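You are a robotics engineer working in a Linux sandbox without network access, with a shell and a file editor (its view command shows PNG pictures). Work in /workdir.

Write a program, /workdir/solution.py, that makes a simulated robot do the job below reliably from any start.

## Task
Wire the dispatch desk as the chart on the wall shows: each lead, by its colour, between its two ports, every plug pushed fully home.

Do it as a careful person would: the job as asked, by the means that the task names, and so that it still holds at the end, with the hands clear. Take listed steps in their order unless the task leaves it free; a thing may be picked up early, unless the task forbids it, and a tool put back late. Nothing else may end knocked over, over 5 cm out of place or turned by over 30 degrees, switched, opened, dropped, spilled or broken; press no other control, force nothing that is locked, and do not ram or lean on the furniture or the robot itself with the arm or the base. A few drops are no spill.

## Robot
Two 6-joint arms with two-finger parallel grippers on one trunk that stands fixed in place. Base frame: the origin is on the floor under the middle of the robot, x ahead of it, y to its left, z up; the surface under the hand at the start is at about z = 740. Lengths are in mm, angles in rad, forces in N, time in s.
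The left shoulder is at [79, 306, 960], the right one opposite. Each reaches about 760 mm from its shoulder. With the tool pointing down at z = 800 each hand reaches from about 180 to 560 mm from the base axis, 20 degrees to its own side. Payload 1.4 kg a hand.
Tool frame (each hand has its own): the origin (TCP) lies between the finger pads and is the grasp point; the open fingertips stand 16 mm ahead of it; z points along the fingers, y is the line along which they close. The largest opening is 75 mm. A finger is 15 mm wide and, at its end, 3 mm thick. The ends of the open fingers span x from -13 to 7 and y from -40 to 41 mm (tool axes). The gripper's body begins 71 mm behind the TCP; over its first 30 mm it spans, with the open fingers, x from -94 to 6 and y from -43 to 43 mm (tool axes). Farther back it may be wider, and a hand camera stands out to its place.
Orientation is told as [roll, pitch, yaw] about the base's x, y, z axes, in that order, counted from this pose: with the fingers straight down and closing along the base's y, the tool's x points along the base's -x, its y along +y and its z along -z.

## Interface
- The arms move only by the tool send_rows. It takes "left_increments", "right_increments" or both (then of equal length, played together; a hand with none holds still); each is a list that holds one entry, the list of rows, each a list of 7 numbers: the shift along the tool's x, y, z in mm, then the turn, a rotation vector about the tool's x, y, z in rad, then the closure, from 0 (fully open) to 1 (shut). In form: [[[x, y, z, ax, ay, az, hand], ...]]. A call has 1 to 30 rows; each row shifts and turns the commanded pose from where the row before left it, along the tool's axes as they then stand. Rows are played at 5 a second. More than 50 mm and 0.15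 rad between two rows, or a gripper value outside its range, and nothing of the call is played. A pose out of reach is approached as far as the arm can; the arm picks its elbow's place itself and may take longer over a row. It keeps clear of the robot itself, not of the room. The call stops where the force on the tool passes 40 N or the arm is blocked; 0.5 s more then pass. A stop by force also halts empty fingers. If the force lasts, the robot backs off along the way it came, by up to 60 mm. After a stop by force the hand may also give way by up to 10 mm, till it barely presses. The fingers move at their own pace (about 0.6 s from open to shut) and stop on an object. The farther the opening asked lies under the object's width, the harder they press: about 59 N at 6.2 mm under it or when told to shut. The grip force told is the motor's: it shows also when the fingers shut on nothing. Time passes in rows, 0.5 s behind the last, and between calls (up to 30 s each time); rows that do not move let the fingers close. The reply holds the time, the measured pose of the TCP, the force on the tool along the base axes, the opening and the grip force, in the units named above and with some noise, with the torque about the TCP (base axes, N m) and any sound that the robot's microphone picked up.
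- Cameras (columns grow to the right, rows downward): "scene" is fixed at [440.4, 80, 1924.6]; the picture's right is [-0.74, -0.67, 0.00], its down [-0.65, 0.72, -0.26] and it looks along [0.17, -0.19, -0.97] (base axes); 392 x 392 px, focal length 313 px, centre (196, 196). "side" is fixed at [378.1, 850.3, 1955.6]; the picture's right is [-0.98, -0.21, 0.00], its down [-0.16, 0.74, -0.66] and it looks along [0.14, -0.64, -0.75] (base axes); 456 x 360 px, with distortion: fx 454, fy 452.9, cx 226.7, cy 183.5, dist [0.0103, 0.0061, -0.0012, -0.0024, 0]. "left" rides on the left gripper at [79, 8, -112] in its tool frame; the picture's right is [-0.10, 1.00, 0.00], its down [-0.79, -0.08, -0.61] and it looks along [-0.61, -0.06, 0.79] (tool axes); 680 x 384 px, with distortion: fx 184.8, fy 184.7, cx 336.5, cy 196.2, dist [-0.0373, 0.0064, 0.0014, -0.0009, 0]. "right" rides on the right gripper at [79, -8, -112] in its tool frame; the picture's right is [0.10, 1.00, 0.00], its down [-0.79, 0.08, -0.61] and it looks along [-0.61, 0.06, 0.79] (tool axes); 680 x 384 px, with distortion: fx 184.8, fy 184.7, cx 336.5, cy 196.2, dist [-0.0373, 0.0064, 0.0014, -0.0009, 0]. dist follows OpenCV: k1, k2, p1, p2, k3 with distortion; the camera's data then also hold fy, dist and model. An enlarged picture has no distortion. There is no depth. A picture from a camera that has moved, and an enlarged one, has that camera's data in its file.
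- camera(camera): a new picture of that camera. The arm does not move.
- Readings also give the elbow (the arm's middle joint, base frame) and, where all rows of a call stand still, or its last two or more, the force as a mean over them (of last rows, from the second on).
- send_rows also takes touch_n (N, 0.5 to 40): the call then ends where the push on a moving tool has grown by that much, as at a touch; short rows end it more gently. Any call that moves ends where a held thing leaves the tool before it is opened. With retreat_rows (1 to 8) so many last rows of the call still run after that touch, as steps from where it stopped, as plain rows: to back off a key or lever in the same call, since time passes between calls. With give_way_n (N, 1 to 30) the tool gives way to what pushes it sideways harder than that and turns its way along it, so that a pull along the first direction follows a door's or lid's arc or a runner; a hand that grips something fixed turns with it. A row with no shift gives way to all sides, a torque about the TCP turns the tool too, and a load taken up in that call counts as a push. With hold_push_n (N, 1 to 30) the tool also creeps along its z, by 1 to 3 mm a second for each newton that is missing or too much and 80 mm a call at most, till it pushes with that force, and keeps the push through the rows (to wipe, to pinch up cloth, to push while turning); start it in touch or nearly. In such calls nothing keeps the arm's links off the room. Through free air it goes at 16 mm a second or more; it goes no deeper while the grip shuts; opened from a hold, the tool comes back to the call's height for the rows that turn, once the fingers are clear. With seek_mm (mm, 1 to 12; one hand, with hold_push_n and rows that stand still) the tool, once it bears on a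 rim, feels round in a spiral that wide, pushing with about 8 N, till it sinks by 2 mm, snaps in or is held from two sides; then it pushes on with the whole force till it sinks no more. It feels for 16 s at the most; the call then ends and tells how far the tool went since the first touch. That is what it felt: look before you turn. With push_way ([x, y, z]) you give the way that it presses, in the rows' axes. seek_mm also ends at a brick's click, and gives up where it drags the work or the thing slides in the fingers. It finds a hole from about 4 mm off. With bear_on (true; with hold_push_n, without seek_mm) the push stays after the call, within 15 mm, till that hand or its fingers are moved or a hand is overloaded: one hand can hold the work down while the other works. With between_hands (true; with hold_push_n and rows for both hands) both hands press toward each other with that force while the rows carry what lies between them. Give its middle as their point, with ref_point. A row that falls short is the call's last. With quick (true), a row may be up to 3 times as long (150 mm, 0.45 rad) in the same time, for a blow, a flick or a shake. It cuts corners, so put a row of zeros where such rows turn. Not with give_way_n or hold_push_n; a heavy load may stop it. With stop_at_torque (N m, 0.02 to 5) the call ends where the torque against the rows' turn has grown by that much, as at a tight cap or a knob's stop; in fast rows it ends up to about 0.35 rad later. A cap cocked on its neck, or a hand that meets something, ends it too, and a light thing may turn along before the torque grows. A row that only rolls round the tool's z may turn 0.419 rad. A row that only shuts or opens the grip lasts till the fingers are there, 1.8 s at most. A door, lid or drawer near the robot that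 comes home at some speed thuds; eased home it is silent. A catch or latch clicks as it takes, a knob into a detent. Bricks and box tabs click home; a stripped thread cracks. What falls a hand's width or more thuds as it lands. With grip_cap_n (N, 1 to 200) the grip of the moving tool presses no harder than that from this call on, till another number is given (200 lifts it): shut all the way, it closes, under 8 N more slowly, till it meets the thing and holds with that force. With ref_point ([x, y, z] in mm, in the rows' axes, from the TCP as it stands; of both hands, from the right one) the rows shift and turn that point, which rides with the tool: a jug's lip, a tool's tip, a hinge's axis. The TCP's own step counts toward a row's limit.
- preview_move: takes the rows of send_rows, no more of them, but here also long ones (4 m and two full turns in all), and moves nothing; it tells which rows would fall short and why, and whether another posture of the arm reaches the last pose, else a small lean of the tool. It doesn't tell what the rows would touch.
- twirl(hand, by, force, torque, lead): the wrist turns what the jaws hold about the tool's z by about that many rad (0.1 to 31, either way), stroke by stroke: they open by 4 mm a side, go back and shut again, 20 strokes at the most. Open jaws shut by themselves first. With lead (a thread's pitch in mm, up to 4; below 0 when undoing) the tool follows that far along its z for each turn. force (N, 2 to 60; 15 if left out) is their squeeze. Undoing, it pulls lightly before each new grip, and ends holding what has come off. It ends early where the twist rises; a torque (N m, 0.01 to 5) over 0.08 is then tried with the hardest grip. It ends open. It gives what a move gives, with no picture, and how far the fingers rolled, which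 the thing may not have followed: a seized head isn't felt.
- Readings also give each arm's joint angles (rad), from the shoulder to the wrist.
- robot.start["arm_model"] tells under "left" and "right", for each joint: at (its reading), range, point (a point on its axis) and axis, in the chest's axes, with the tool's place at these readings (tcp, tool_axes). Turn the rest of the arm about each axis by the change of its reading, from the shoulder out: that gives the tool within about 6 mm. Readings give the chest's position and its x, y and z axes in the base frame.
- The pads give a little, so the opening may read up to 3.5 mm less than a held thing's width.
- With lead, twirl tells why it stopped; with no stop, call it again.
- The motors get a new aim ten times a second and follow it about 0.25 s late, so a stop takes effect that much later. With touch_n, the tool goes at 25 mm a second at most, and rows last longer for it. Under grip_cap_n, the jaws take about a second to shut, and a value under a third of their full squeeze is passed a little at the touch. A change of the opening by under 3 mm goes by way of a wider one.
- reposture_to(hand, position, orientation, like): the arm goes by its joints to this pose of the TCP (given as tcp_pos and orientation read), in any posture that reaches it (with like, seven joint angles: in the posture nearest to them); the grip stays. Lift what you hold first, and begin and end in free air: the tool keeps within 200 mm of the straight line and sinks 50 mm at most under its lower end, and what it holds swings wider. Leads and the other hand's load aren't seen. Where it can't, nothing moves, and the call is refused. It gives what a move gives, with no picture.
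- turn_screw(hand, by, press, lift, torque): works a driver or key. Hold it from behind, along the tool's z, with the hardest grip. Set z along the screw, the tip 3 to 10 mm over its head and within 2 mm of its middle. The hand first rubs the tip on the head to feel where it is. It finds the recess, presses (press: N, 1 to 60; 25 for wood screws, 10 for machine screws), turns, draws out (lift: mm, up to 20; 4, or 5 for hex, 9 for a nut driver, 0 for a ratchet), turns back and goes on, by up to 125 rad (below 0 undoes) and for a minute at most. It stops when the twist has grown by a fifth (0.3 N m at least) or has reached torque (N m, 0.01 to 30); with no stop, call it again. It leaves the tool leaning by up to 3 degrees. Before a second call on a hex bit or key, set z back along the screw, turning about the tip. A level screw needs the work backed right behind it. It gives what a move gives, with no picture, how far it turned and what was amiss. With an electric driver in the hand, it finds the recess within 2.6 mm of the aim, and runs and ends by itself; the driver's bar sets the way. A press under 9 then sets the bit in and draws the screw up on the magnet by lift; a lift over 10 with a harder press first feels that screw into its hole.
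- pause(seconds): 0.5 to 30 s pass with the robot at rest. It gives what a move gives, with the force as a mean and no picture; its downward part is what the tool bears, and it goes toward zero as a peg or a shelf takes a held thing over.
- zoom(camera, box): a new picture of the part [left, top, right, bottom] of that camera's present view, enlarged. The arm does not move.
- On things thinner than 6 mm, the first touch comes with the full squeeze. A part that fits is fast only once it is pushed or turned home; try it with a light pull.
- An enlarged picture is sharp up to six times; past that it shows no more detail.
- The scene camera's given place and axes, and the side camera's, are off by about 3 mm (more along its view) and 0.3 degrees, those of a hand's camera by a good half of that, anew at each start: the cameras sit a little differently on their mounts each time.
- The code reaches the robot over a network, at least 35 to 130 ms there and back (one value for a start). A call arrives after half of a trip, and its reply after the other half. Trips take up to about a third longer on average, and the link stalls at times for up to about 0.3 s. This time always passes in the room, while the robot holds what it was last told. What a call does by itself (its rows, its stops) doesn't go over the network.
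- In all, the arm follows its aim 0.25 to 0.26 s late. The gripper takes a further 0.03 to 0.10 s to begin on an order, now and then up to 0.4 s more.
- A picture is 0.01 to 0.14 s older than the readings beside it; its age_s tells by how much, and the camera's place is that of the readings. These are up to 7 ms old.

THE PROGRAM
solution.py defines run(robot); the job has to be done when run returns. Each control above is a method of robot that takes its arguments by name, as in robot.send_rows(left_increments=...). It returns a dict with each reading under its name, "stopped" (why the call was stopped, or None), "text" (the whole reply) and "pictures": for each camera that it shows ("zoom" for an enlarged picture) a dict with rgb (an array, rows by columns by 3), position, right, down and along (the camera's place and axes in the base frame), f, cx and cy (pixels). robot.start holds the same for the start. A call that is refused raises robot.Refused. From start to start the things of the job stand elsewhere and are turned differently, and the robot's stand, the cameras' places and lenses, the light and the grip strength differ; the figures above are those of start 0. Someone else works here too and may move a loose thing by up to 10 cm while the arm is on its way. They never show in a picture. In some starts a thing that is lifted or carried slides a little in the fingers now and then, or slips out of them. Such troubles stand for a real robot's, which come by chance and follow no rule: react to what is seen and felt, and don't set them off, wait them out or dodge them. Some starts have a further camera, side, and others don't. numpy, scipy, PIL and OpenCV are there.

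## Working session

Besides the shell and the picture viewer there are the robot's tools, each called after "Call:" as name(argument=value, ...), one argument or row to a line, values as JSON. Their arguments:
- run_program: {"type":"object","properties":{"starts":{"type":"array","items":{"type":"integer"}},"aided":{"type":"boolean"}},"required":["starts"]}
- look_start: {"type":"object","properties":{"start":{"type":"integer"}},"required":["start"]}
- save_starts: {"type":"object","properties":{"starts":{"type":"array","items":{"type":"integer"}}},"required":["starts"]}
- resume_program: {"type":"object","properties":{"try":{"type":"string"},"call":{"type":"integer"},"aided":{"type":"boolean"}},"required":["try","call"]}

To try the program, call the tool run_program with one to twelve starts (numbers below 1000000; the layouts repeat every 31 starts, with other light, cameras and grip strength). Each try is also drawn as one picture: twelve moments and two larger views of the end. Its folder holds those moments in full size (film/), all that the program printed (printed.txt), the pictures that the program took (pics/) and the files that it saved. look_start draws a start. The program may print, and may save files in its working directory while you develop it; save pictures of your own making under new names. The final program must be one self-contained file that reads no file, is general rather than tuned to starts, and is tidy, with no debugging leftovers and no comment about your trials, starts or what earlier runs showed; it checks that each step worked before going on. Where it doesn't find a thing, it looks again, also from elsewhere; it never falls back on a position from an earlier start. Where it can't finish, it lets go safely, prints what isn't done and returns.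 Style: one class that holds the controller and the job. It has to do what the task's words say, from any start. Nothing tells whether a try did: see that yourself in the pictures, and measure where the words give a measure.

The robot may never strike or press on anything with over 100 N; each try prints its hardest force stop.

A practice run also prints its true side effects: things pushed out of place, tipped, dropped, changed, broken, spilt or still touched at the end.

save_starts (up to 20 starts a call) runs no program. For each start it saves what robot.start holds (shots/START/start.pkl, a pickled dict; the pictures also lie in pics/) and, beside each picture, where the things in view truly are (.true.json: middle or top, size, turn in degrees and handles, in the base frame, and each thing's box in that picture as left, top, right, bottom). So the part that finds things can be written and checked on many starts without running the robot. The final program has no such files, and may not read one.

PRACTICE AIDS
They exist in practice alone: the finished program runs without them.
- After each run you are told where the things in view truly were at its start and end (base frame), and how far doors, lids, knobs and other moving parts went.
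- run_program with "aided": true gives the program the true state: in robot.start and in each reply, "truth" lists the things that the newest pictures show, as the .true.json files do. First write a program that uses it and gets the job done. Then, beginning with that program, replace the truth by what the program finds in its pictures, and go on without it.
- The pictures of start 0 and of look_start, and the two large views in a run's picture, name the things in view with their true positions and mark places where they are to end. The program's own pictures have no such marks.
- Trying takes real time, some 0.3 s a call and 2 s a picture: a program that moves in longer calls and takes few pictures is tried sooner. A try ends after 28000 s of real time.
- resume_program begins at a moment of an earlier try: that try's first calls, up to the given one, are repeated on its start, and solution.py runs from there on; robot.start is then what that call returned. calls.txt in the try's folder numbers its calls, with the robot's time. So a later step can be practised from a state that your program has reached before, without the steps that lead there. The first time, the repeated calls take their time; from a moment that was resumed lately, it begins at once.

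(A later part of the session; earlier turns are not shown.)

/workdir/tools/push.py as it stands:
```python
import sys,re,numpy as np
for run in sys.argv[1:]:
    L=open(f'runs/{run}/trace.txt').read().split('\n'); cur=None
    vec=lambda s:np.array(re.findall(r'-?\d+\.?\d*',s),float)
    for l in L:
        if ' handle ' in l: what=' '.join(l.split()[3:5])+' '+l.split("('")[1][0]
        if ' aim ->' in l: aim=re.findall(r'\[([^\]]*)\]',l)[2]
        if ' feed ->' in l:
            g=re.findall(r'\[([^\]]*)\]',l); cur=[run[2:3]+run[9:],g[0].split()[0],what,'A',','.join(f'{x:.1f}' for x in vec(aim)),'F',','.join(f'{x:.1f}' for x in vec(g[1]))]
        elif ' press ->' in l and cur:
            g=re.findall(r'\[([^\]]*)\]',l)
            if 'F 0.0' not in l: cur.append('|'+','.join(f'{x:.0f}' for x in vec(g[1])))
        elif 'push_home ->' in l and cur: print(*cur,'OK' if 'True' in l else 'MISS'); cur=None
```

Call:
run_program(
  starts=[20,21,22,23,24,25,26,27,28,29,30,0],
  aided=true,
)

```text
start 20: the program ran to its end; ended at 864 s after 667 calls; force stops 0; side effects: none; picture: runs/022_start20/film.png
truly, at the start (base frame, mm): white lead middle [292.0, -88.0, 743.0]; white plug middle [299.0, 57.0, 745.0], turned -2.0 degrees; white plug middle [286.0, -232.0, 745.0], turned 178.0 degrees; red lead middle [336.0, -115.0, 743.0]; red plug middle [331.0, 61.0, 746.0], turned 2.0 degrees; red plug middle [343.0, -291.0, 746.0], turned -178.0 degrees; yellow lead middle [379.0, -110.0, 743.0]; yellow plug middle [388.0, 37.0, 747.0], turned -6.0 degrees; yellow plug middle [376.0, -257.0, 746.0], turned -180.0 degrees; black lead middle [430.0, -8.0, 744.0]; black plug middle [448.0, 177.0, 746.0], turned -4.0 degrees; black plug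 middle [388.0, -188.0, 746.0], turned 160.0 degrees; green lead middle [404.0, -94.0, 742.0]; green plug middle [359.0, 151.0, 745.0], turned 10.0 degrees; green plug middle [448.0, -341.0, 745.0], turned -170.0 degrees; postal scale middle [578.0, -278.0, 780.0], turned -100.0 degrees
truly, at the end (base frame, mm): white lead middle [419.0, -199.0, 771.0]; white plug middle [505.0, -164.0, 780.0], turned -89.0 degrees; white plug middle [484.0, -262.0, 780.0], turned -99.0 degrees; red lead middle [414.0, 152.0, 765.0]; red plug middle [508.0, 201.0, 780.0], turned -73.0 degrees; red plug middle [506.0, 120.0, 780.0], turned -91.0 degrees; yellow lead middle [426.0, -5.0, 770.0]; yellow plug middle [507.0, 30.0, 780.0], turned -90.0 degrees; yellow plug middle [507.0, -35.0, 780.0], turned -90.0 degrees; black lead middle [412.0, 1.0, 761.0]; black plug middle [506.0, 75.0, 780.0], turned -90.0 degrees; black plug middle [506.0, -78.0, 780.0], turned -90.0 degrees; green lead middle [410.0, 59.0, 763.0]; green plug middle [488.0, 257.0, 780.0], turned -72.0 degrees; green plug middle [505.0, -121.0, 780.0], turned -91.0 degrees; brown order box left front ear middle [326.0, -493.0, 741.0], turned to -0.0 degrees (shut 90.0, open 0.0)
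truly, parts that move: brown order box left front ear turns from 90 (shut) to 0 (open) degrees: -0 at the start, -0 to -0 on the way, -0 at the end; brown order box left inner wall turns from 90 (shut) to 0 (open) degrees: -0 at the start, -0 to -0 on the way, -0 at the end

start 21: the program ran to its end; ended at 873 s after 662 calls; force stops 0; side effects: none; picture: runs/022_start21/film.png
truly, at the start (base frame, mm): white lead middle [247.0, -189.0, 744.0]; white plug middle [259.0, -44.0, 745.0], turned -7.0 degrees; white plug middle [240.0, -333.0, 745.0], turned 177.0 degrees; red lead middle [254.0, -146.0, 743.0]; red plug middle [239.0, 28.0, 746.0], turned -1.0 degrees; red plug middle [276.0, -320.0, 746.0], turned -174.0 degrees; yellow lead middle [326.0, -160.0, 743.0]; yellow plug middle [326.0, -13.0, 746.0], turned 0.0 degrees; yellow plug middle [326.0, -307.0, 746.0], turned 180.0 degrees; black lead middle [394.0, -59.0, 743.0]; black plug middle [358.0, 123.0, 746.0], turned 10.0 degrees; black plug middle [448.0, -237.0, 746.0], turned -158.0 degrees; green lead middle [408.0, -138.0, 743.0]; green plug middle [395.0, 111.0, 745.0], turned 3.0 degrees; green plug middle [421.0, -388.0, 745.0], turned -176.0 degrees; brown order box left inner wall middle [345.0, -480.0, 741.0], turned to -0.0 degrees (shut 90.0, open 0.0)
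truly, at the end (base frame, mm): white lead middle [378.0, -261.0, 772.0]; white plug middle [455.0, -215.0, 780.0], turned -89.0 degrees; white plug middle [454.0, -315.0, 780.0], turned -90.0 degrees; red lead middle [373.0, 124.0, 763.0]; red plug middle [472.0, 153.0, 780.0], turned -95.0 degrees; red plug middle [456.0, 70.0, 780.0], turned -90.0 degrees; yellow lead middle [376.0, -53.0, 770.0]; yellow plug middle [457.0, -20.0, 780.0], turned -90.0 degrees; yellow plug middle [457.0, -86.0, 780.0], turned -89.0 degrees; black lead middle [362.0, -49.0, 761.0]; black plug middle [455.0, 24.0, 780.0], turned -88.0 degrees; black plug middle [456.0, -128.0, 779.0], turned -90.0 degrees; green lead middle [387.0, 25.0, 757.0]; green plug middle [474.0, 211.0, 779.0], turned -90.0 degrees; green plug middle [455.0, -170.0, 780.0], turned -94.0 degrees; brown order box left front ear middle [276.0, -543.0, 741.0], turned to -0.0 degrees (shut 90.0, open 0.0)
truly, parts that move: brown order box left inner wall turns from 90 (shut) to 0 (open) degrees: -0 at the start, -0 to -0 on the way, -0 at the end; brown order box left front ear turns from 90 (shut) to 0 (open) degrees: -0 at the start, -0 to -0 on the way, -0 at the end
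Setback: something held the right arm back.
Setback: something held the right arm back.
Setback: something held the right arm back.

start 22: the program ran to its end; ended at 1080 s after 812 calls; force stops 0; side effects: none; picture: runs/022_start22/film.png
truly, at the start (base frame, mm): white lead middle [296.0, -155.0, 744.0]; white plug middle [311.0, -11.0, 746.0], turned -11.0 degrees; white plug middle [302.0, -298.0, 745.0], turned -174.0 degrees; red lead middle [294.0, -46.0, 744.0]; red plug middle [312.0, 128.0, 746.0], turned -8.0 degrees; red plug middle [272.0, -220.0, 746.0], turned 170.0 degrees; yellow lead middle [381.0, -109.0, 744.0]; yellow plug middle [399.0, 37.0, 747.0], turned -11.0 degrees; yellow plug middle [376.0, -257.0, 746.0], turned 180.0 degrees; black lead middle [449.0, -31.0, 743.0]; black plug middle [479.0, 153.0, 746.0], turned -8.0 degrees; black plug middle [411.0, -213.0, 746.0], turned 167.0 degrees; green lead middle [405.0, -107.0, 742.0]; green plug middle [363.0, 139.0, 745.0], turned 10.0 degrees; green plug middle [447.0, -354.0, 745.0], turned -171.0 degrees; small computer middle [595.0, -100.0, 776.0], turned -90.0 degrees
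truly, at the end (base frame, mm): white lead middle [433.0, -199.0, 771.0]; white plug middle [506.0, -165.0, 780.0], turned -90.0 degrees; white plug middle [504.0, -265.0, 780.0], turned -91.0 degrees; red lead middle [415.0, 150.0, 764.0]; red plug middle [513.0, 195.0, 780.0], turned -88.0 degrees; red plug middle [505.0, 120.0, 780.0], turned -90.0 degrees; yellow lead middle [426.0, -3.0, 770.0]; yellow plug middle [507.0, 30.0, 780.0], turned -91.0 degrees; yellow plug middle [507.0, -36.0, 780.0], turned -89.0 degrees; black lead middle [414.0, 3.0, 759.0]; black plug middle [506.0, 75.0, 780.0], turned -90.0 degrees; black plug middle [506.0, -78.0, 780.0], turned -91.0 degrees; green lead middle [422.0, 67.0, 764.0]; green plug middle [509.0, 255.0, 780.0], turned -87.0 degrees; green plug middle [506.0, -121.0, 780.0], turned -91.0 degrees; brown order box left front ear middle [326.0, -493.0, 741.0], turned to -0.0 degrees (shut 90.0, open 0.0)
truly, parts that move: brown order box left front ear turns from 90 (shut) to 0 (open) degrees: -0 at the start, -0 to -0 on the way, -0 at the end; brown order box left inner wall turns from 90 (shut) to 0 (open) degrees: -0 at the start, -0 to -0 on the way, -0 at the end
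Setback: the yellow plug did not go into the computer.

start 23: the program ran to its end; ended at 837 s after 651 calls; force stops 0; side effects: none; picture: runs/022_start23/film.png
truly, at the start (base frame, mm): white lead middle [295.0, -42.0, 743.0]; white plug middle [292.0, 104.0, 745.0], turned 1.0 degrees; white plug middle [298.0, -186.0, 745.0], turned -179.0 degrees; red lead middle [326.0, -103.0, 743.0]; red plug middle [332.0, 72.0, 746.0], turned -1.0 degrees; red plug middle [321.0, -279.0, 746.0], turned 178.0 degrees; yellow lead middle [372.0, -60.0, 744.0]; yellow plug middle [367.0, 87.0, 747.0], turned 1.0 degrees; yellow plug middle [376.0, -208.0, 746.0], turned -180.0 degrees; black lead middle [387.0, -19.0, 743.0]; black plug middle [339.0, 158.0, 746.0], turned 7.0 degrees; black plug middle [423.0, -197.0, 746.0], turned 177.0 degrees; green lead middle [435.0, 0.0, 742.0]; green plug middle [382.0, 243.0, 745.0], turned 12.0 degrees; green plug middle [489.0, -245.0, 745.0], turned -168.0 degrees; brown order box left inner wall middle [395.0, -380.0, 741.0], turned to -0.0 degrees (shut 90.0, open 0.0)
truly, at the end (base frame, mm): white lead middle [435.0, -163.0, 770.0]; white plug middle [505.0, -115.0, 780.0], turned -89.0 degrees; white plug middle [518.0, -216.0, 779.0], turned -91.0 degrees; red lead middle [422.0, 220.0, 761.0]; red plug middle [522.0, 252.0, 780.0], turned -92.0 degrees; red plug middle [505.0, 170.0, 780.0], turned -90.0 degrees; yellow lead middle [426.0, 47.0, 770.0]; yellow plug middle [507.0, 80.0, 780.0], turned -90.0 degrees; yellow plug middle [507.0, 14.0, 780.0], turned -90.0 degrees; black lead middle [413.0, 51.0, 761.0]; black plug middle [506.0, 124.0, 780.0], turned -88.0 degrees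; black plug middle [506.0, -28.0, 780.0], turned -90.0 degrees; green lead middle [437.0, 123.0, 757.0]; green plug middle [521.0, 312.0, 780.0], turned -90.0 degrees; green plug middle [506.0, -71.0, 780.0], turned -90.0 degrees; brown order box left front ear middle [326.0, -443.0, 741.0], turned to -0.0 degrees (shut 90.0, open 0.0)
truly, parts that move: brown order box left inner wall turns from 90 (shut) to 0 (open) degrees: -0 at the start, -0 to -0 on the way, -0 at the end; brown order box left front ear turns from 90 (shut) to 0 (open) degrees: -0 at the start, -0 to -0 on the way, -0 at the end

start 24: the program ran to its end; ended at 868 s after 631 calls; force stops 0; side effects: none; picture: runs/022_start24/film.png
truly, at the start (base frame, mm): white lead middle [252.0, -10.0, 743.0]; white plug middle [239.0, 134.0, 745.0], turned 1.0 degrees; white plug middle [272.0, -153.0, 745.0], turned -174.0 degrees; red lead middle [247.0, -120.0, 744.0]; red plug middle [279.0, 51.0, 746.0], turned -18.0 degrees; red plug middle [234.0, -295.0, 746.0], turned 175.0 degrees; yellow lead middle [326.0, -110.0, 743.0]; yellow plug middle [326.0, 37.0, 746.0], turned 0.0 degrees; yellow plug middle [326.0, -257.0, 746.0], turned 180.0 degrees; black lead middle [358.0, -56.0, 743.0]; black plug middle [354.0, 130.0, 746.0], turned 1.0 degrees; black plug middle [359.0, -241.0, 746.0], turned -179.0 degrees; green lead middle [405.0, -23.0, 742.0]; green plug middle [387.0, 225.0, 745.0], turned 4.0 degrees; green plug middle [423.0, -273.0, 745.0], turned -176.0 degrees; brown order box left inner wall middle [345.0, -430.0, 741.0], turned to -0.0 degrees (shut 90.0, open 0.0)
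truly, at the end (base frame, mm): white lead middle [383.0, -212.0, 775.0]; white plug middle [455.0, -165.0, 781.0], turned -90.0 degrees; white plug middle [464.0, -266.0, 780.0], turned -91.0 degrees; red lead middle [360.0, 162.0, 763.0]; red plug middle [452.0, 199.0, 780.0], turned -89.0 degrees; red plug middle [456.0, 120.0, 779.0], turned -90.0 degrees; yellow lead middle [376.0, -3.0, 771.0]; yellow plug middle [457.0, 30.0, 780.0], turned -90.0 degrees; yellow plug middle [457.0, -36.0, 780.0], turned -89.0 degrees; black lead middle [363.0, 1.0, 760.0]; black plug middle [456.0, 75.0, 780.0], turned -89.0 degrees; black plug middle [456.0, -79.0, 780.0], turned -90.0 degrees; green lead middle [370.0, 66.0, 765.0]; green plug middle [450.0, 258.0, 780.0], turned -88.0 degrees; green plug middle [455.0, -121.0, 780.0], turned -90.0 degrees; brown order box left front ear middle [276.0, -493.0, 741.0], turned to -0.0 degrees (shut 90.0, open 0.0)
truly, parts that move: brown order box left inner wall turns from 90 (shut) to 0 (open) degrees: -0 at the start, -0 to -0 on the way, -0 at the end; brown order box left front ear turns from 90 (shut) to 0 (open) degrees: -0 at the start, -0 to -0 on the way, -0 at the end

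start 25: the program ran to its end; ended at 909 s after 680 calls; force stops 0; side effects: none; picture: runs/022_start25/film.png
truly, at the start (base frame, mm): white lead middle [301.0, -259.0, 743.0]; white plug middle [311.0, -114.0, 745.0], turned -3.0 degrees; white plug middle [288.0, -403.0, 745.0], turned 176.0 degrees; red lead middle [390.0, -113.0, 745.0]; red plug middle [407.0, 61.0, 746.0], turned 6.0 degrees; red plug middle [343.0, -281.0, 746.0], turned 157.0 degrees; yellow lead middle [372.0, -213.0, 743.0]; yellow plug middle [342.0, -69.0, 746.0], turned 17.0 degrees; yellow plug middle [376.0, -359.0, 746.0], turned 178.0 degrees; black lead middle [291.0, -122.0, 743.0]; black plug middle [294.0, 64.0, 746.0], turned -1.0 degrees; black plug middle [288.0, -307.0, 746.0], turned -179.0 degrees; green lead middle [456.0, -103.0, 742.0]; green plug middle [455.0, 147.0, 745.0], turned 0.0 degrees; green plug middle [456.0, -353.0, 745.0], turned -180.0 degrees; brown order box left inner wall middle [395.0, -530.0, 741.0], turned to -0.0 degrees (shut 90.0, open 0.0)
truly, at the end (base frame, mm): white lead middle [428.0, -311.0, 772.0]; white plug middle [505.0, -264.0, 780.0], turned -90.0 degrees; white plug middle [504.0, -365.0, 780.0], turned -90.0 degrees; red lead middle [400.0, 50.0, 761.0]; red plug middle [479.0, 99.0, 780.0], turned -82.0 degrees; red plug middle [506.0, 21.0, 780.0], turned -92.0 degrees; yellow lead middle [426.0, -103.0, 769.0]; yellow plug middle [507.0, -70.0, 780.0], turned -90.0 degrees; yellow plug middle [507.0, -136.0, 780.0], turned -90.0 degrees; black lead middle [412.0, -99.0, 762.0]; black plug middle [506.0, -25.0, 780.0], turned -89.0 degrees; black plug middle [505.0, -178.0, 780.0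], turned -90.0 degrees; green lead middle [403.0, -37.0, 758.0]; green plug middle [469.0, 157.0, 780.0], turned -80.0 degrees; green plug middle [505.0, -220.0, 780.0], turned -93.0 degrees; brown order box left front ear middle [326.0, -593.0, 741.0], turned to -0.0 degrees (shut 90.0, open 0.0)
truly, parts that move: brown order box left inner wall turns from 90 (shut) to 0 (open) degrees: -0 at the start, -0 to -0 on the way, -0 at the end; brown order box left front ear turns from 90 (shut) to 0 (open) degrees: -0 at the start, -0 to -0 on the way, -0 at the end

start 26: the program ran to its end; ended at 1144 s after 816 calls; force stops 0; side effects: none; picture: runs/022_start26/film.png
truly, at the start (base frame, mm): white lead middle [234.0, -149.0, 743.0]; white plug middle [238.0, -4.0, 745.0], turned -2.0 degrees; white plug middle [229.0, -293.0, 745.0], turned 178.0 degrees; red lead middle [424.0, -198.0, 743.0]; red plug middle [418.0, -23.0, 746.0], turned 2.0 degrees; red plug middle [431.0, -374.0, 746.0], turned -178.0 degrees; yellow lead middle [326.0, -110.0, 743.0]; yellow plug middle [326.0, 38.0, 746.0], turned 0.0 degrees; yellow plug middle [326.0, -257.0, 746.0], turned -180.0 degrees; black lead middle [347.0, -8.0, 743.0]; black plug middle [320.0, 176.0, 746.0], turned 8.0 degrees; black plug middle [372.0, -192.0, 746.0], turned -172.0 degrees; green lead middle [388.0, -111.0, 742.0]; green plug middle [406.0, 138.0, 745.0], turned -4.0 degrees; green plug middle [369.0, -361.0, 745.0], turned 176.0 degrees; brown order box left inner wall middle [345.0, -430.0, 741.0], turned to -0.0 degrees (shut 90.0, open 0.0)
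truly, at the end (base frame, mm): white lead middle [387.0, -218.0, 771.0]; white plug middle [455.0, -164.0, 780.0], turned -89.0 degrees; white plug middle [470.0, -272.0, 780.0], turned -89.0 degrees; red lead middle [359.0, 127.0, 763.0]; red plug middle [441.0, 186.0, 779.0], turned -77.0 degrees; red plug middle [456.0, 120.0, 780.0], turned -88.0 degrees; yellow lead middle [377.0, -2.0, 766.0]; yellow plug middle [457.0, 30.0, 780.0], turned -90.0 degrees; yellow plug middle [457.0, -36.0, 780.0], turned -89.0 degrees; black lead middle [392.0, 30.0, 773.0]; black plug middle [456.0, 75.0, 780.0], turned -89.0 degrees; black plug middle [456.0, -78.0, 780.0], turned -91.0 degrees; green lead middle [353.0, 56.0, 759.0]; green plug middle [428.0, 245.0, 780.0], turned -78.0 degrees; green plug middle [456.0, -121.0, 780.0], turned -90.0 degrees; brown order box left front ear middle [276.0, -493.0, 741.0], turned to -0.0 degrees (shut 90.0, open 0.0)
truly, parts that move: brown order box left inner wall turns from 90 (shut) to 0 (open) degrees: -0 at the start, -0 to -0 on the way, -0 at the end; brown order box left front ear turns from 90 (shut) to 0 (open) degrees: -0 at the start, -0 to -0 on the way, -0 at the end
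Setback: the black plug did not go into the power.
Setback: something held the right arm back.
Setback: something held the right arm back.

start 27: the program ran to its end; ended at 980 s after 755 calls; force stops 0; side effects: none; picture: runs/022_start27/film.png
truly, at the start (base frame, mm): white lead middle [300.0, -107.0, 743.0]; white plug middle [304.0, 39.0, 745.0], turned -2.0 degrees; white plug middle [296.0, -251.0, 745.0], turned 178.0 degrees; red lead middle [343.0, -137.0, 743.0]; red plug middle [345.0, 39.0, 746.0], turned 0.0 degrees; red plug middle [343.0, -313.0, 746.0], turned 180.0 degrees; yellow lead middle [466.0, -139.0, 743.0]; yellow plug middle [455.0, 8.0, 746.0], turned 4.0 degrees; yellow plug middle [478.0, -286.0, 746.0], turned -176.0 degrees; black lead middle [391.0, -157.0, 743.0]; black plug middle [383.0, 28.0, 746.0], turned 2.0 degrees; black plug middle [397.0, -343.0, 746.0], turned -178.0 degrees; green lead middle [320.0, -69.0, 742.0]; green plug middle [337.0, 179.0, 745.0], turned -4.0 degrees; green plug middle [302.0, -319.0, 745.0], turned 176.0 degrees; brown order box left inner wall middle [395.0, -480.0, 741.0], turned to -0.0 degrees (shut 90.0, open 0.0)
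truly, at the end (base frame, mm): white lead middle [428.0, -262.0, 772.0]; white plug middle [505.0, -214.0, 780.0], turned -90.0 degrees; white plug middle [503.0, -316.0, 779.0], turned -87.0 degrees; red lead middle [399.0, 101.0, 761.0]; red plug middle [478.0, 147.0, 780.0], turned -86.0 degrees; red plug middle [506.0, 70.0, 780.0], turned -90.0 degrees; yellow lead middle [426.0, -53.0, 769.0]; yellow plug middle [507.0, -20.0, 780.0], turned -90.0 degrees; yellow plug middle [507.0, -86.0, 780.0], turned -89.0 degrees; black lead middle [412.0, -50.0, 760.0]; black plug middle [506.0, 25.0, 780.0], turned -89.0 degrees; black plug middle [506.0, -129.0, 780.0], turned -88.0 degrees; green lead middle [402.0, 12.0, 764.0]; green plug middle [472.0, 205.0, 780.0], turned -84.0 degrees; green plug middle [505.0, -171.0, 780.0], turned -93.0 degrees; brown order box left front ear middle [326.0, -543.0, 741.0], turned to -0.0 degrees (shut 90.0, open 0.0)
truly, parts that move: brown order box left inner wall turns from 90 (shut) to 0 (open) degrees: -0 at the start, -0 to -0 on the way, -0 at the end; brown order box left front ear turns from 90 (shut) to 0 (open) degrees: -0 at the start, -0 to -0 on the way, -0 at the end

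start 28: the program ran to its end; ended at 887 s after 665 calls; force stops 0; side effects: none; picture: runs/022_start28/film.png
truly, at the start (base frame, mm): white lead middle [283.0, -142.0, 743.0]; white plug middle [288.0, 4.0, 745.0], turned -2.0 degrees; white plug middle [278.0, -286.0, 745.0], turned 178.0 degrees; red lead middle [334.0, -176.0, 743.0]; red plug middle [337.0, -1.0, 746.0], turned -1.0 degrees; red plug middle [331.0, -352.0, 746.0], turned 179.0 degrees; yellow lead middle [376.0, -160.0, 743.0]; yellow plug middle [376.0, -13.0, 746.0], turned 0.0 degrees; yellow plug middle [376.0, -307.0, 746.0], turned 180.0 degrees; black lead middle [429.0, -208.0, 743.0]; black plug middle [398.0, -29.0, 746.0], turned 24.0 degrees; black plug middle [409.0, -391.0, 746.0], turned 171.0 degrees; green lead middle [472.0, -118.0, 742.0]; green plug middle [487.0, 131.0, 745.0], turned -4.0 degrees; green plug middle [457.0, -368.0, 745.0], turned 177.0 degrees; brown order box left inner wall middle [395.0, -480.0, 741.0], turned to -0.0 degrees (shut 90.0, open 0.0)
truly, at the end (base frame, mm): white lead middle [422.0, -258.0, 771.0]; white plug middle [505.0, -215.0, 780.0], turned -89.0 degrees; white plug middle [491.0, -318.0, 779.0], turned -94.0 degrees; red lead middle [422.0, 116.0, 761.0]; red plug middle [523.0, 146.0, 780.0], turned -88.0 degrees; red plug middle [504.0, 70.0, 780.0], turned -90.0 degrees; yellow lead middle [428.0, -41.0, 769.0]; yellow plug middle [507.0, -20.0, 780.0], turned -90.0 degrees; yellow plug middle [507.0, -85.0, 780.0], turned -91.0 degrees; black lead middle [412.0, -58.0, 762.0]; black plug middle [506.0, 25.0, 780.0], turned -90.0 degrees; black plug middle [506.0, -129.0, 780.0], turned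 -89.0 degrees; green lead middle [431.0, 19.0, 757.0]; green plug middle [519.0, 206.0, 780.0], turned -87.0 degrees; green plug middle [505.0, -171.0, 780.0], turned -91.0 degrees; brown order box left front ear middle [326.0, -543.0, 741.0], turned to -0.0 degrees (shut 90.0, open 0.0)
truly, parts that move: brown order box left inner wall turns from 90 (shut) to 0 (open) degrees: -0 at the start, -0 to -0 on the way, -0 at the end; brown order box left front ear turns from 90 (shut) to 0 (open) degrees: -0 at the start, -0 to -0 on the way, -0 at the end

start 29: the program ran to its end; ended at 965 s after 708 calls; force stops 0; side effects: none; picture: runs/022_start29/film.png
truly, at the start (base frame, mm): white lead middle [250.0, -77.0, 743.0]; white plug middle [243.0, 68.0, 745.0], turned 5.0 degrees; white plug middle [248.0, -221.0, 745.0], turned 177.0 degrees; red lead middle [286.0, -9.0, 743.0]; red plug middle [269.0, 166.0, 746.0], turned 10.0 degrees; red plug middle [291.0, -184.0, 746.0], turned -177.0 degrees; yellow lead middle [326.0, -60.0, 743.0]; yellow plug middle [326.0, 88.0, 746.0], turned 0.0 degrees; yellow plug middle [326.0, -207.0, 746.0], turned -180.0 degrees; black lead middle [412.0, 27.0, 744.0]; black plug middle [354.0, 203.0, 746.0], turned 13.0 degrees; black plug middle [464.0, -150.0, 746.0], turned -167.0 degrees; green lead middle [414.0, -104.0, 742.0]; green plug middle [399.0, 144.0, 745.0], turned 7.0 degrees; green plug middle [435.0, -353.0, 745.0], turned -176.0 degrees; brown order box left inner wall middle [345.0, -380.0, 741.0], turned to -0.0 degrees (shut 90.0, open 0.0)
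truly, at the end (base frame, mm): white lead middle [384.0, -165.0, 774.0]; white plug middle [455.0, -114.0, 780.0], turned -90.0 degrees; white plug middle [466.0, -220.0, 780.0], turned -89.0 degrees; red lead middle [355.0, 204.0, 763.0]; red plug middle [442.0, 242.0, 780.0], turned -88.0 degrees; red plug middle [456.0, 170.0, 780.0], turned -90.0 degrees; yellow lead middle [377.0, 53.0, 765.0]; yellow plug middle [457.0, 80.0, 780.0], turned -91.0 degrees; yellow plug middle [457.0, 15.0, 780.0], turned -90.0 degrees; black lead middle [364.0, 56.0, 764.0]; black plug middle [456.0, 125.0, 780.0], turned -90.0 degrees; black plug middle [456.0, -28.0, 780.0], turned -90.0 degrees; green lead middle [360.0, 112.0, 764.0]; green plug middle [438.0, 301.0, 780.0], turned -87.0 degrees; green plug middle [455.0, -71.0, 780.0], turned -91.0 degrees; brown order box left front ear middle [276.0, -443.0, 741.0], turned to -0.0 degrees (shut 90.0, open 0.0)
truly, parts that move: brown order box left inner wall turns from 90 (shut) to 0 (open) degrees: -0 at the start, -0 to -0 on the way, -0 at the end; brown order box left front ear turns from 90 (shut) to 0 (open) degrees: -0 at the start, -0 to -0 on the way, -0 at the end

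start 30: the program ran to its end; ended at 897 s after 679 calls; force stops 0; side effects: none; picture: runs/022_start30/film.png
truly, at the start (base frame, mm): white lead middle [250.0, -107.0, 743.0]; white plug middle [249.0, 39.0, 745.0], turned 0.0 degrees; white plug middle [251.0, -251.0, 745.0], turned -180.0 degrees; red lead middle [293.0, -5.0, 743.0]; red plug middle [286.0, 171.0, 746.0], turned 2.0 degrees; red plug middle [301.0, -181.0, 746.0], turned -178.0 degrees; yellow lead middle [326.0, -110.0, 743.0]; yellow plug middle [326.0, 37.0, 746.0], turned 0.0 degrees; yellow plug middle [326.0, -257.0, 746.0], turned 180.0 degrees; black lead middle [421.0, -157.0, 743.0]; black plug middle [408.0, 29.0, 746.0], turned 4.0 degrees; black plug middle [433.0, -342.0, 746.0], turned -176.0 degrees; green lead middle [377.0, 4.0, 742.0]; green plug middle [348.0, 252.0, 745.0], turned 7.0 degrees; green plug middle [406.0, -244.0, 745.0], turned -173.0 degrees; brown order box left inner wall middle [345.0, -430.0, 741.0], turned to -0.0 degrees (shut 90.0, open 0.0)
truly, at the end (base frame, mm): white lead middle [378.0, -211.0, 772.0]; white plug middle [455.0, -165.0, 780.0], turned -88.0 degrees; white plug middle [454.0, -265.0, 780.0], turned -90.0 degrees; red lead middle [366.0, 159.0, 762.0]; red plug middle [463.0, 200.0, 780.0], turned -80.0 degrees; red plug middle [456.0, 120.0, 780.0], turned -90.0 degrees; yellow lead middle [377.0, 5.0, 768.0]; yellow plug middle [457.0, 30.0, 780.0], turned -90.0 degrees; yellow plug middle [457.0, -35.0, 780.0], turned -91.0 degrees; black lead middle [362.0, -11.0, 762.0]; black plug middle [455.0, 75.0, 780.0], turned -89.0 degrees; black plug middle [456.0, -79.0, 780.0], turned -89.0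 degrees; green lead middle [373.0, 65.0, 755.0]; green plug middle [451.0, 259.0, 780.0], turned -79.0 degrees; green plug middle [456.0, -121.0, 780.0], turned -90.0 degrees; brown order box left front ear middle [276.0, -493.0, 741.0], turned to -0.0 degrees (shut 90.0, open 0.0)
truly, parts that move: brown order box left inner wall turns from 90 (shut) to 0 (open) degrees: -0 at the start, -0 to -0 on the way, -0 at the end; brown order box left front ear turns from 90 (shut) to 0 (open) degrees: -0 at the start, -0 to -0 on the way, -0 at the end

start 0: the program ran to its end; ended at 918 s after 673 calls; force stops 0; side effects: none; picture: runs/022_start0/film.png
truly, at the start (base frame, mm): white lead middle [298.0, -57.0, 743.0]; white plug middle [285.0, 87.0, 745.0], turned 5.0 degrees; white plug middle [311.0, -201.0, 745.0], turned -175.0 degrees; red lead middle [338.0, -163.0, 743.0]; red plug middle [360.0, 12.0, 746.0], turned -7.0 degrees; red plug middle [317.0, -337.0, 746.0], turned 173.0 degrees; yellow lead middle [463.0, -180.0, 743.0]; yellow plug middle [452.0, -33.0, 746.0], turned 4.0 degrees; yellow plug middle [475.0, -327.0, 746.0], turned -176.0 degrees; black lead middle [371.0, -199.0, 744.0]; black plug middle [284.0, -44.0, 746.0], turned 50.0 degrees; black plug middle [385.0, -379.0, 746.0], turned 177.0 degrees; green lead middle [430.0, -157.0, 742.0]; green plug middle [399.0, 90.0, 745.0], turned 7.0 degrees; green plug middle [460.0, -406.0, 745.0], turned -173.0 degrees; brown order box left inner wall middle [395.0, -480.0, 741.0], turned to -0.0 degrees (shut 90.0, open 0.0)
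truly, at the end (base frame, mm): white lead middle [421.0, -260.0, 772.0]; white plug middle [505.0, -215.0, 780.0], turned -89.0 degrees; white plug middle [489.0, -319.0, 780.0], turned -91.0 degrees; red lead middle [420.0, 108.0, 762.0]; red plug middle [520.0, 146.0, 780.0], turned -80.0 degrees; red plug middle [506.0, 70.0, 780.0], turned -90.0 degrees; yellow lead middle [426.0, -55.0, 767.0]; yellow plug middle [507.0, -20.0, 780.0], turned -90.0 degrees; yellow plug middle [507.0, -86.0, 780.0], turned -89.0 degrees; black lead middle [413.0, -50.0, 760.0]; black plug middle [506.0, 25.0, 780.0], turned -89.0 degrees; black plug middle [506.0, -128.0, 780.0], turned -90.0 degrees; green lead middle [422.0, 13.0, 757.0]; green plug middle [508.0, 205.0, 780.0], turned -79.0 degrees; green plug middle [505.0, -171.0, 780.0], turned -91.0 degrees; brown order box left front ear middle [326.0, -543.0, 741.0], turned to -0.0 degrees (shut 90.0, open 0.0)
truly, parts that move: brown order box left inner wall turns from 90 (shut) to 0 (open) degrees: -0 at the start, -0 to -0 on the way, -0 at the end; brown order box left front ear turns from 90 (shut) to 0 (open) degrees: -0 at the start, -0 to -0 on the way, -0 at the end
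```

```bash
cd /workdir && python tools/story.py 022_start21 022_start22 022_start26
```

```text
022_start21
28/90 find_devices -> 488.3 16:
31/90 yellow power R 40 0 19 0 10 0 318 -21 91: f? h.96 d1.9 w13.1 m1.6. m1.7. m1.8. OK
70/145 yellow computer L 40 0 19 0 10 0 291 -233 -104: h.97 d1 w13.1 m2.0. m2.0. m2.0. OK
110/202 green printer L -20 0 7 0 10 154 388 104 93: h.99 d-1.7 w12.9 LAY 374 223 745 40 0 0 l 93  d-2.4
153/257 green printer L 40 0 19 0 10 0 370 224 51: h.99 d-1.5 w12.7 m2.2. m2.1. m2.1 OK
207/319 green computer R 40 0 19 0 10 8 384 -214 -75: h d-2.2 w15.8 m2.1. m1.9. m2. OK
264/385 black power R 40 0 19 0 10 3 350 114 101: h.89 d-2.1 w10.3 m1.5. m1.3. m1.3 OK
325/457 black computer L 46 0 23 0 10 121 430 -232 -37: h.94 d-2.7 w10.3 m0.5. m0.4. m0.6. OK
378/523 white scale R 40 0 19 0 10 32 230 -342 -94: h.97 d0.9 w12.7 m1.6. m1.4. m1.4. OK
415/576 white computer R 40 0 19 0 6 CR 113 254 -136 115: h.89 d1.1 d0.7 w15.8 m1.6. m1.6. m1.8. OK
478/650 red printer R 46 0 23 0 10 45 230 21 91: ! ["right hand out of reach, approached as far as the arm ca !!something held the right arm back
486/661 red printer R 46 0 23 0 10 105 230 21 91: ! ["right hand out of reach, approached as far as the arm ca !!something held the right arm back
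494/673 red printer R 46 0 23 0 10 165 230 21 91: ! ["right hand out of reach, approached as far as the arm ca !!something held the right arm back
502/685 red printer L 0 180 14 0 10 214 230 21 91: h.98 d2.3 w10.6 LAY 351 240 746 60 0 0 l 153  d-0.3
543/740 red printer L 40 0 19 0 10 0 344 236 60: h.99 d-1 w10.6 m1.8. m1.8. m1.9 OK
598/802 red power L 40 0 19 0 10 0 263 -87 -96: h.96 d2.3 w10.4 m2.0. m1.7. m1.8. OK
022_start22
29/86 find_devices -> 526.1 22:
32/86 yellow power R 40 0 19 0 10 0 398 37 79: h.98 d0.4 w13.1 m1.9. m1.7. m1.8. OK
72/140 yellow computer L 40 0 19 0 10 0 351 -175 -101: h.97 d-2.6 w13.5 m2. m1.7. m1.8. MISS m1.9. m1.8. m1.8.. m1.8. MISS m1.8. m1.8. m1.8. MISS LAY 366 -141 746 -100 0 0 l 77  d0.7 !!the yellow plug did not go into the c
205/353 find_devices -> 526.8 22:
208/353 yellow computer L 40 0 19 0 10 0 368 -145 -78: h.99 d-1.8 w13.1 m1.9. m1.7. m1.8. OK
247/407 black power R 40 0 19 -14 10 84 479 156 83: h.89 d-2 w10.4 m1.6. m1.5. m1.5.. m1.4 OK
318/487 black computer R 20 0 14 0 6 CR 155 421 -207 -68: h.86 d-2.3 d0.7 w10.4 LAY 376 -159 746 -60 0 0 r 89  d0.4
353/532 black computer L 40 0 19 0 10 0 377 -161 -61: h.9 d-1.7 w10.6 m1.4. m0.7. m0.7 OK
410/598 green printer R 20 0 23 0 10 124 361 143 101: h.99 d1 w12.9 LAY 398 130 745 20 0 0 r 115  d-0.8
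452/655 green printer L 40 0 19 0 10 0 402 142 46: h.99 d-1 w12.7 m1.9. m1.9. m2.0 OK
506/715 green computer L 46 0 19 0 10 6 395 -166 -73: h.99 d-1.5 w15.8 m1.9. m1.6. m1.6 OK
558/778 white scale R 40 0 19 0 10 6 302 -302 -84: h.93 d-0.3 w12.7 m1.9. m1.7. m1.6 OK
595/831 white computer R 40 0 23 0 6 CR 58 347 -61 98: h.84 d0.6 d-0.9 w16 m0.9. m1.3. m1.4 OK
659/903 red printer R 20 0 14 0 10 115 324 56 113: h.98 d1.9 w10.6 LAY 365 130 746 20 0 0 r 126  d1.6
703/958 red printer L 40 0 19 0 10 0 362 127 47: h.99 d-1.1 w10.3 m1.5. m1.6. m1.8 OK
759/1020 red power L 40 0 19 0 10 0 395 -97 -76: h.98 d-2.2 w10.4 m1.8. m1.6. m1.7 OK
022_start26
30/95 find_devices -> 456.2 21:
33/95 red printer R 46 0 19 -14 10 90 422 -22 92: h.98 d-1.5 w10.3 m1.8. m1.8. m1.9.. m1.8 OK
83/162 red power L 20 0 14 0 6 CR 168 396 -118 -74: f? h.99 d-5.3 d0.8 w10.6 LAY 297 -67 746 -80 0 0 l 176  d-2.8
129/222 red power L 40 0 19 0 10 0 297 -61 -79: h.97 d-0.4 w10.6 m1.9. m1.6. m1.8. OK
169/276 yellow power R 40 0 23 0 6 34 328 36 91: h d-0.5 w13.1 m2. m1.8. m1.9.. m1.9 OK
217/341 yellow computer L 40 0 19 0 10 0 303 -174 -101: h.91 d-0.5 w13.3 m2.1. m1.8. m2. OK
256/399 black power R 40 0 19 0 10 0 324 177 98: h.79 d-0.7 w10.3 m1.1. m0.7. m0.7.. m0.7 MISS m0.8. m0.5. m0.6. MISS m0.8. m0.6. m0.7. MISS LAY 329 87 746 100 0 0 r 92  d7.5 !!the black plug did not go into the po
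427/640 find_devices -> 455.3 21:
430/640 black computer L 40 0 23 0 6 23 376 -187 -68: h.82 d-1.4 w10.3 m1.4. m0.7. m0.6. OK
487/708 black power R 40 0 19 0 10 1 341 111 81: h.88(p15 r-3) h.87(p13 r1) d-0.8 w10.3 m1.1. m0.9. m0.9.. m0.9 OK
553/785 green printer L 0 0 19 -14 10 252 409 141 86: h.8 d-2.3 w13.1 LAY 351 273 745 40 0 0 l 115  d1.9
593/838 green printer L 40 0 19 0 10 0 356 284 58: h.99 d-0.7 w12.7 m2.0. m1.8. m1.9. OK
644/898 green computer L 40 0 19 0 10 0 365 -193 -81: h.95 d-0.9 w15.9 m2. m1.4. m1.5. OK
700/968 white computer R 40 0 19 0 10 10 239 -4 89: ! ["right hand out of reach, approached as far as the arm ca !!something held the right arm back
708/982 white computer R 46 0 19 0 10 65 239 -4 89: ! ["right hand out of reach, approached as far as the arm ca !!something held the right arm back
716/994 white scale R 20 0 14 -14 10 157 229 -296 -94: h.97 d-0.3 w12.9 LAY 317 -321 745 -80 0 0 r 71  d0.3
740/1031 white scale R 40 0 19 0 10 0 315 -319 -81: h.94 d-1.1 w12.7 m1.9. m1.7. m1.6. OK
778/1086 white computer R 40 0 19 0 10 0 259 -103 124: h.85 d1.1 w15.6 m1.5. m1.7. m1.6 OK
```

View /workdir/runs/022_start26/film.png

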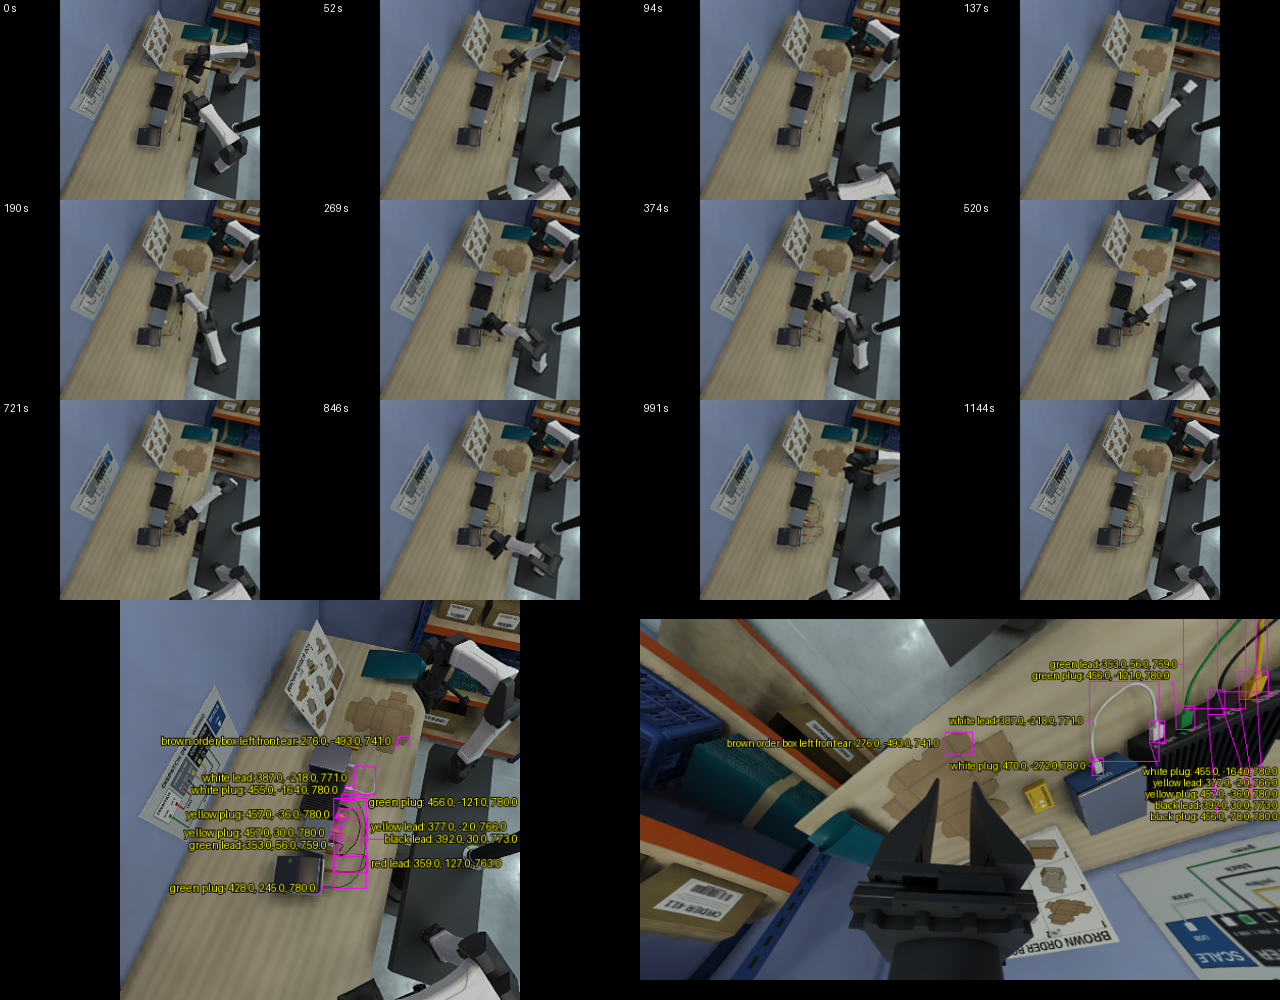

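```bash
cd /workdir && grep -h "out of reach" runs/022_start*/trace.txt | cut -c1-600; cat tools/raw.sh; python tools/push.py 022_start22 | head -12;  python tools/push.py 022_start26 | head -12
```

```text
[479 654]     ! ["right hand out of reach, approached as far as the arm can: row 10 (row 10: the arm would meet the robot's body; short by 12.0 mm and 0.052 rad)"]
[487 666]     ! ["right hand out of reach, approached as far as the arm can: row 11 (row 11: the arm would meet the robot's body; short by 17.0 mm and 0.07 rad)"]
[495 678]     ! ["right hand out of reach, approached as far as the arm can: row 11 (row 11: the arm would meet the robot's body; short by 23.0 mm and 0.105 rad)"]
[701 974]     ! ["right hand out of reach, approached as far as the arm can: row 12 (row 12: the arm would meet the robot's body; short by 24.0 mm and 0.105 rad)"]
[709 987]     ! ["right hand out of reach, approached as far as the arm can: row 11 (row 11: the arm would meet the robot's body; short by 7.0 mm and 0.035 rad)"]
#!/bin/bash
# raw.sh RUN a b [regex]
awk -F'[][ ]' -v a=$2 -v b=$3 '$2>=a && $2<=b' runs/$1/trace.txt | grep -E "${4:-.}" | sed 's/  */ /g; s/\.0\b//g; s/,//g; s/\[ /[/g; s/ -> / /' | cut -c1-170
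222 60 yellow power r A -4.5,0.9,2.1 F 3.0,-0.6,-0.2 |8,-1,1 |9,-2,-0 |10,-3,-1 |13,-3,-1 |15,-4,-2 OK
222 101 yellow computer l A -4.1,1.2,1.1 F -0.8,-0.0,-0.8 |1,0,-1 |1,1,-2 |2,2,-3 |2,4,-6 MISS
222 131 yellow computer l A -2.8,-0.7,2.4 F -2.0,-1.2,-2.2 |-0,-1,-1 |0,-0,-2 |1,1,-2 |1,1,-4 |1,2,-8 MISS
222 153 yellow computer l A -3.4,1.1,-0.6 F -1.0,-0.1,-2.3 |1,1,-0 |2,1,-1 |2,2,-2 |3,2,-2 |3,3,-3 |3,4,-3 |4,4,-4 |4,4,-4 MISS
222 236 yellow computer l A -4.1,0.7,2.1 F 1.9,0.7,0.2 |7,1,2 |9,2,0 |11,3,-0 |15,3,-0 OK
222 307 black power r A -4.1,0.6,2.3 F 6.4,-0.5,-1.4 |10,-1,-1 |12,-2,-2 |13,-3,-2 |17,-3,-3 OK
222 399 black computer l A -3.7,1.3,1.4 F 2.7,0.2,-0.6 |8,1,0 |9,2,-1 |10,2,-1 |15,3,-2 OK
222 495 green printer l A -3.1,0.7,1.6 F 2.7,-0.1,-1.6 |4,-0,0 |6,-0,-1 |8,-0,-1 |11,-0,-1 OK
222 547 green computer l A -4.9,0.8,1.4 F 6.2,-0.5,-0.8 |10,1,-0 |12,2,-1 |13,3,-2 |18,4,-2 OK
222 584 white scale r A -4.0,-0.1,1.8 F 3.7,0.4,-1.4 |5,2,-0 |6,1,-1 |7,-1,-1 |10,-1,-1 OK
222 648 white computer r A -1.8,0.8,1.3 F 6.0,-0.5,-0.9 |8,-1,0 |8,-1,-0 |10,-1,-1 |14,-1,-1 OK
222 747 red printer l A -3.1,0.4,0.9 F 2.4,-0.4,-0.4 |4,-0,1 |6,0,0 |7,0,-0 |8,0,-0 |12,0,-0 OK
226 71 red printer r A -2.3,-0.1,0.9 F 2.2,-1.0,-1.1 |6,-2,-0 |8,-3,-2 |9,-4,-2 |13,-4,-2 OK
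226 158 red power l A -2.2,-0.5,1.2 F 3.0,0.1,-0.7 |5,1,1 |6,1,-0 |7,1,-0 |12,2,-1 OK
226 206 yellow power r A -4.9,-1.3,0.6 F 8.2,-0.5,-1.5 |13,-2,-0 |14,-2,-2 |15,-3,-2 |20,-3,-2 OK
226 245 yellow computer l A -2.5,-0.4,1.4 F -0.2,0.6,0.6 |4,2,2 |7,2,0 |8,3,0 |12,4,-0 OK
226 312 black power r A -4.0,-0.7,2.4 F 1.6,-0.3,-1.4 |3,-1,-0 |4,-1,-2 |4,-3,-10 MISS
226 338 black power r A -2.1,-1.1,2.2 F 1.8,1.5,-1.6 |3,1,-2 |4,0,-2 |4,-1,-7 MISS
226 363 black power r A -2.5,-0.1,-0.1 F 1.5,0.0,-3.4 |3,-0,-3 |4,-2,-4 |4,-3,-10 MISS
226 476 black computer l A -1.8,-0.6,1.1 F 1.4,0.3,-0.1 |5,1,1 |7,2,0 |8,3,-1 |12,3,-1 OK
226 542 black power r A -3.6,1.5,1.5 F 3.8,-0.6,-0.9 |7,-2,0 |8,-2,-1 |10,-3,-1 |14,-4,-1 OK
226 633 green printer l A -2.3,0.3,0.7 F 3.8,-0.3,-1.6 |6,1,-0 |7,1,-1 |9,1,-1 |13,2,-1 OK
226 689 green computer l A -3.0,-0.3,2.2 F 5.3,0.6,-1.4 |9,2,-0 |10,3,-1 |12,4,-2 |17,4,-3 OK
226 767 white scale r A -2.4,-0.1,1.5 F 3.5,0.0,-1.4 |6,-1,-0 |7,-1,-0 |8,-1,-1 |11,-1,-0 OK
```

```bash
cd /workdir && cat src/c_arm.py; python tools/story.py 022_start{20,23,24,25,27,28,29,30,0} | grep -E "022_|MISS|!!|tug|inspect|regrip|!" | cut -c1-220
```

```text
# ---------------------------------------------------------------------------------------- the arm
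# Joint angles here: base yaw, three pitches counted from straight up, wrist yaw, wrist roll.

STIFFNESS = np.array([80.0, 80.0, 80.0, 10.0, 10.0, 10.0]) * 1000  # N mm per rad
MID_POSTURE = np.array([0.0, 0.5, 1.7, 0.4, 0.0, 0.0])


def build_arm(model, chest):
    """Link lengths and joint limits from the robot's description of an arm."""
    joints = [0, 1, 3, 4, 5, 6]
    points, axes = np.array(model["point"])[joints] + chest, np.array(model["axis"])[joints]
    tool = pose(Rotation.from_matrix(np.array(model["tool_axes"]).T).as_matrix(),
                np.add(model["tcp"], chest))
    wrist = points[5] + axes[5] * ((points[4] - points[5]) @ axes[5])
    base = np.r_[points[0, :2], points[1, 2]]
    chain = np.array([base, points[1], points[2], points[3], wrist])
    arm = Record(base=base, links=np.linalg.norm(np.diff(chain, axis=0), axis=1),
                 wrist=apply(inverse(tool), wrist))
    angles = joint_angles(arm, tool)
    signs = np.sign((arm_chain(arm, angles)[1] * axes).sum(1))
    room = np.array(model["range"])[joints] - np.array(model["at"])[joints, None]
    arm.limits = angles[:, None] + np.sort(room * signs[:, None], axis=1)
    return arm


def arm_chain(arm, angles):
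    """The tool's pose, the joints' axes and a point on each axis."""
    frame, place = turn(UP * angles[0]), arm.base
    axes, points = [UP], [place]
    place = place + frame[:, 0] * arm.links[0]
    for angle, length in zip(angles[1:4], arm.links[1:]):
        axes.append(frame[:, 1])
        points.append(place)
        frame = frame @ turn((0, angle, 0))
        place = place + frame[:, 2] * length
    axes.append(frame[:, 0])
    frame = frame @ turn((angles[4], 0, 0)) @ turn((0, 0, angles[5]))
    return (pose(frame, place - frame @ arm.wrist), np.array(axes + [frame[:, 2]]),
            np.array(points + [place, place]))


def joint_angles(arm, tool):
    """Inverse kinematics with the elbow up; out of reach, the elbow comes out straight."""
    wrist = apply(tool, arm.wrist) - arm.base
    yaw = np.arctan2(wrist[1], wrist[0])
    local = turn(-UP * yaw) @ tool[:3, :3]
    pitch = np.arctan2(local[0, 2], local[2, 2]) % (2 * np.pi)
    offset, upper, fore, short = arm.links
    out = np.hypot(*wrist[:2]) - offset - short * np.sin(pitch)
    up = wrist[2] - short * np.cos(pitch)
    elbow = np.arccos(np.clip((out ** 2 + up ** 2 - upper ** 2 - fore ** 2) / (2 * upper * fore), -1, 1))
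    shoulder = np.arctan2(out, up) - np.arctan2(fore * np.sin(elbow), upper + fore * np.cos(elbow))
    return np.array([yaw, shoulder, elbow, pitch - shoulder - elbow,
                     -np.arcsin(np.clip(local[1, 2], -1, 1)), np.arctan2(local[1, 0], local[1, 1])])


def joint_torques(arm, angles, force, point=(0, 0, 0)):
    """The torques (N mm) with which a point of the tool exerts a force."""
    tool, axes, points = arm_chain(arm, angles)
    return np.cross(axes, apply(tool, point) - points) @ force


def joint_errors(arm, angles, errors):
    """How far the joints stand from their readings: by offset, by gain and by the arm's weight."""
    tool, axes, points = arm_chain(arm, angles)
    masses = ((points[1:3].mean(0), 1.2, 2), (points[2:4].mean(0), 0.9, 3), (points[4], 0.5, 4),
              (apply(tool, (-40, 0, -110)), 1.0, 6))
    load = np.zeros(6)
    for place, mass, carriers in masses:
        lever = (place - points[:carriers]) * mass * 9.81e-3
        load[:carriers] += lever[:, 0] * axes[:carriers, 1] - lever[:, 1] * axes[:carriers, 0]
    return errors[:6] + errors[6:12] * (angles - MID_POSTURE) + errors[12:18] * load


def joint_room(arm, angles):
    """How far (rad) a posture is from the nearest joint limit or a stretched elbow."""
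    return min((angles - arm.limits[:, 0]).min(), (arm.limits[:, 1] - angles).min(), (angles[2] - 0.3) / 2)


def leaning(place, yaw, lean):
    """A pose of the tool with the fingers pointing down and `lean` degrees ahead."""
    return pose(about("z", yaw) @ about("y", -lean) @ TOOL_DOWN, place)


def corners(*ranges):
    return np.stack(np.meshgrid(*ranges), -1).reshape(-1, 3).astype(float)


FINGERTIP = np.array([[7.0, 0.0, 16.7], [-6.0, 0.0, 16.7]])
BEAM = (np.eye(4), (-200, -435, 0), (172, 435, 876))  # where the robot keeps its hands out


@lru_cache(maxsize=None)
def hand_shape(opening):
    """Points on the fingers, the gripper's body, the wrist and the camera, in the tool's frame."""
    fingers = [corners((7, -6 - 0.9 * back), np.array([-1, 1]) * (opening / 2 + 3 + 0.28 * back), 16.7 - back)
               for back in (0, 12, 25, 45, 65, 87)]
    return np.vstack(fingers + [corners((-94, -44, 6), (-47, 0, 47), (-71, -117)),
                                corners((-80, -8), (-36, 36), (-160, -205)),
                                corners((35, 65, 88), (-20, 20), (-102, -138))])


def hand_points(arm, tool, opening):
    """Points on the hand at a pose and on the wrist's motor, which does not roll with it."""
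    motor = corners(-90, (-28, 28), (-28, 28)) @ turn(UP * joint_angles(arm, tool)[5]) + arm.wrist
    return apply(tool, np.vstack([hand_shape(opening), motor]))


def clearance(points, boxes):
    """The least distance from any of the points to any box, given as (frame, low, high)."""
    least = np.inf
    for frame, low, high in boxes:
        local = apply(inverse(frame), points)
        beyond = np.maximum(low - local, local - high)
        least = min(least, (np.linalg.norm(np.maximum(beyond, 0), axis=1)
                            + np.minimum(beyond.max(1), 0)).min())
    return least
022_start20
022_start23
022_start24
022_start25
022_start27
655/867 white computer R 40 0 19 0 10 0 305 -129 113: h.87 d1.1 w15.7 m1.5. m1.6. m1.6.. m1.9. m1.8. MISS m1.7. m1.4. m1.4 OK
022_start28
022_start29
194/300 tug black 459.7 -153.1 : d1.9 w2.4
022_start30
022_start0
```

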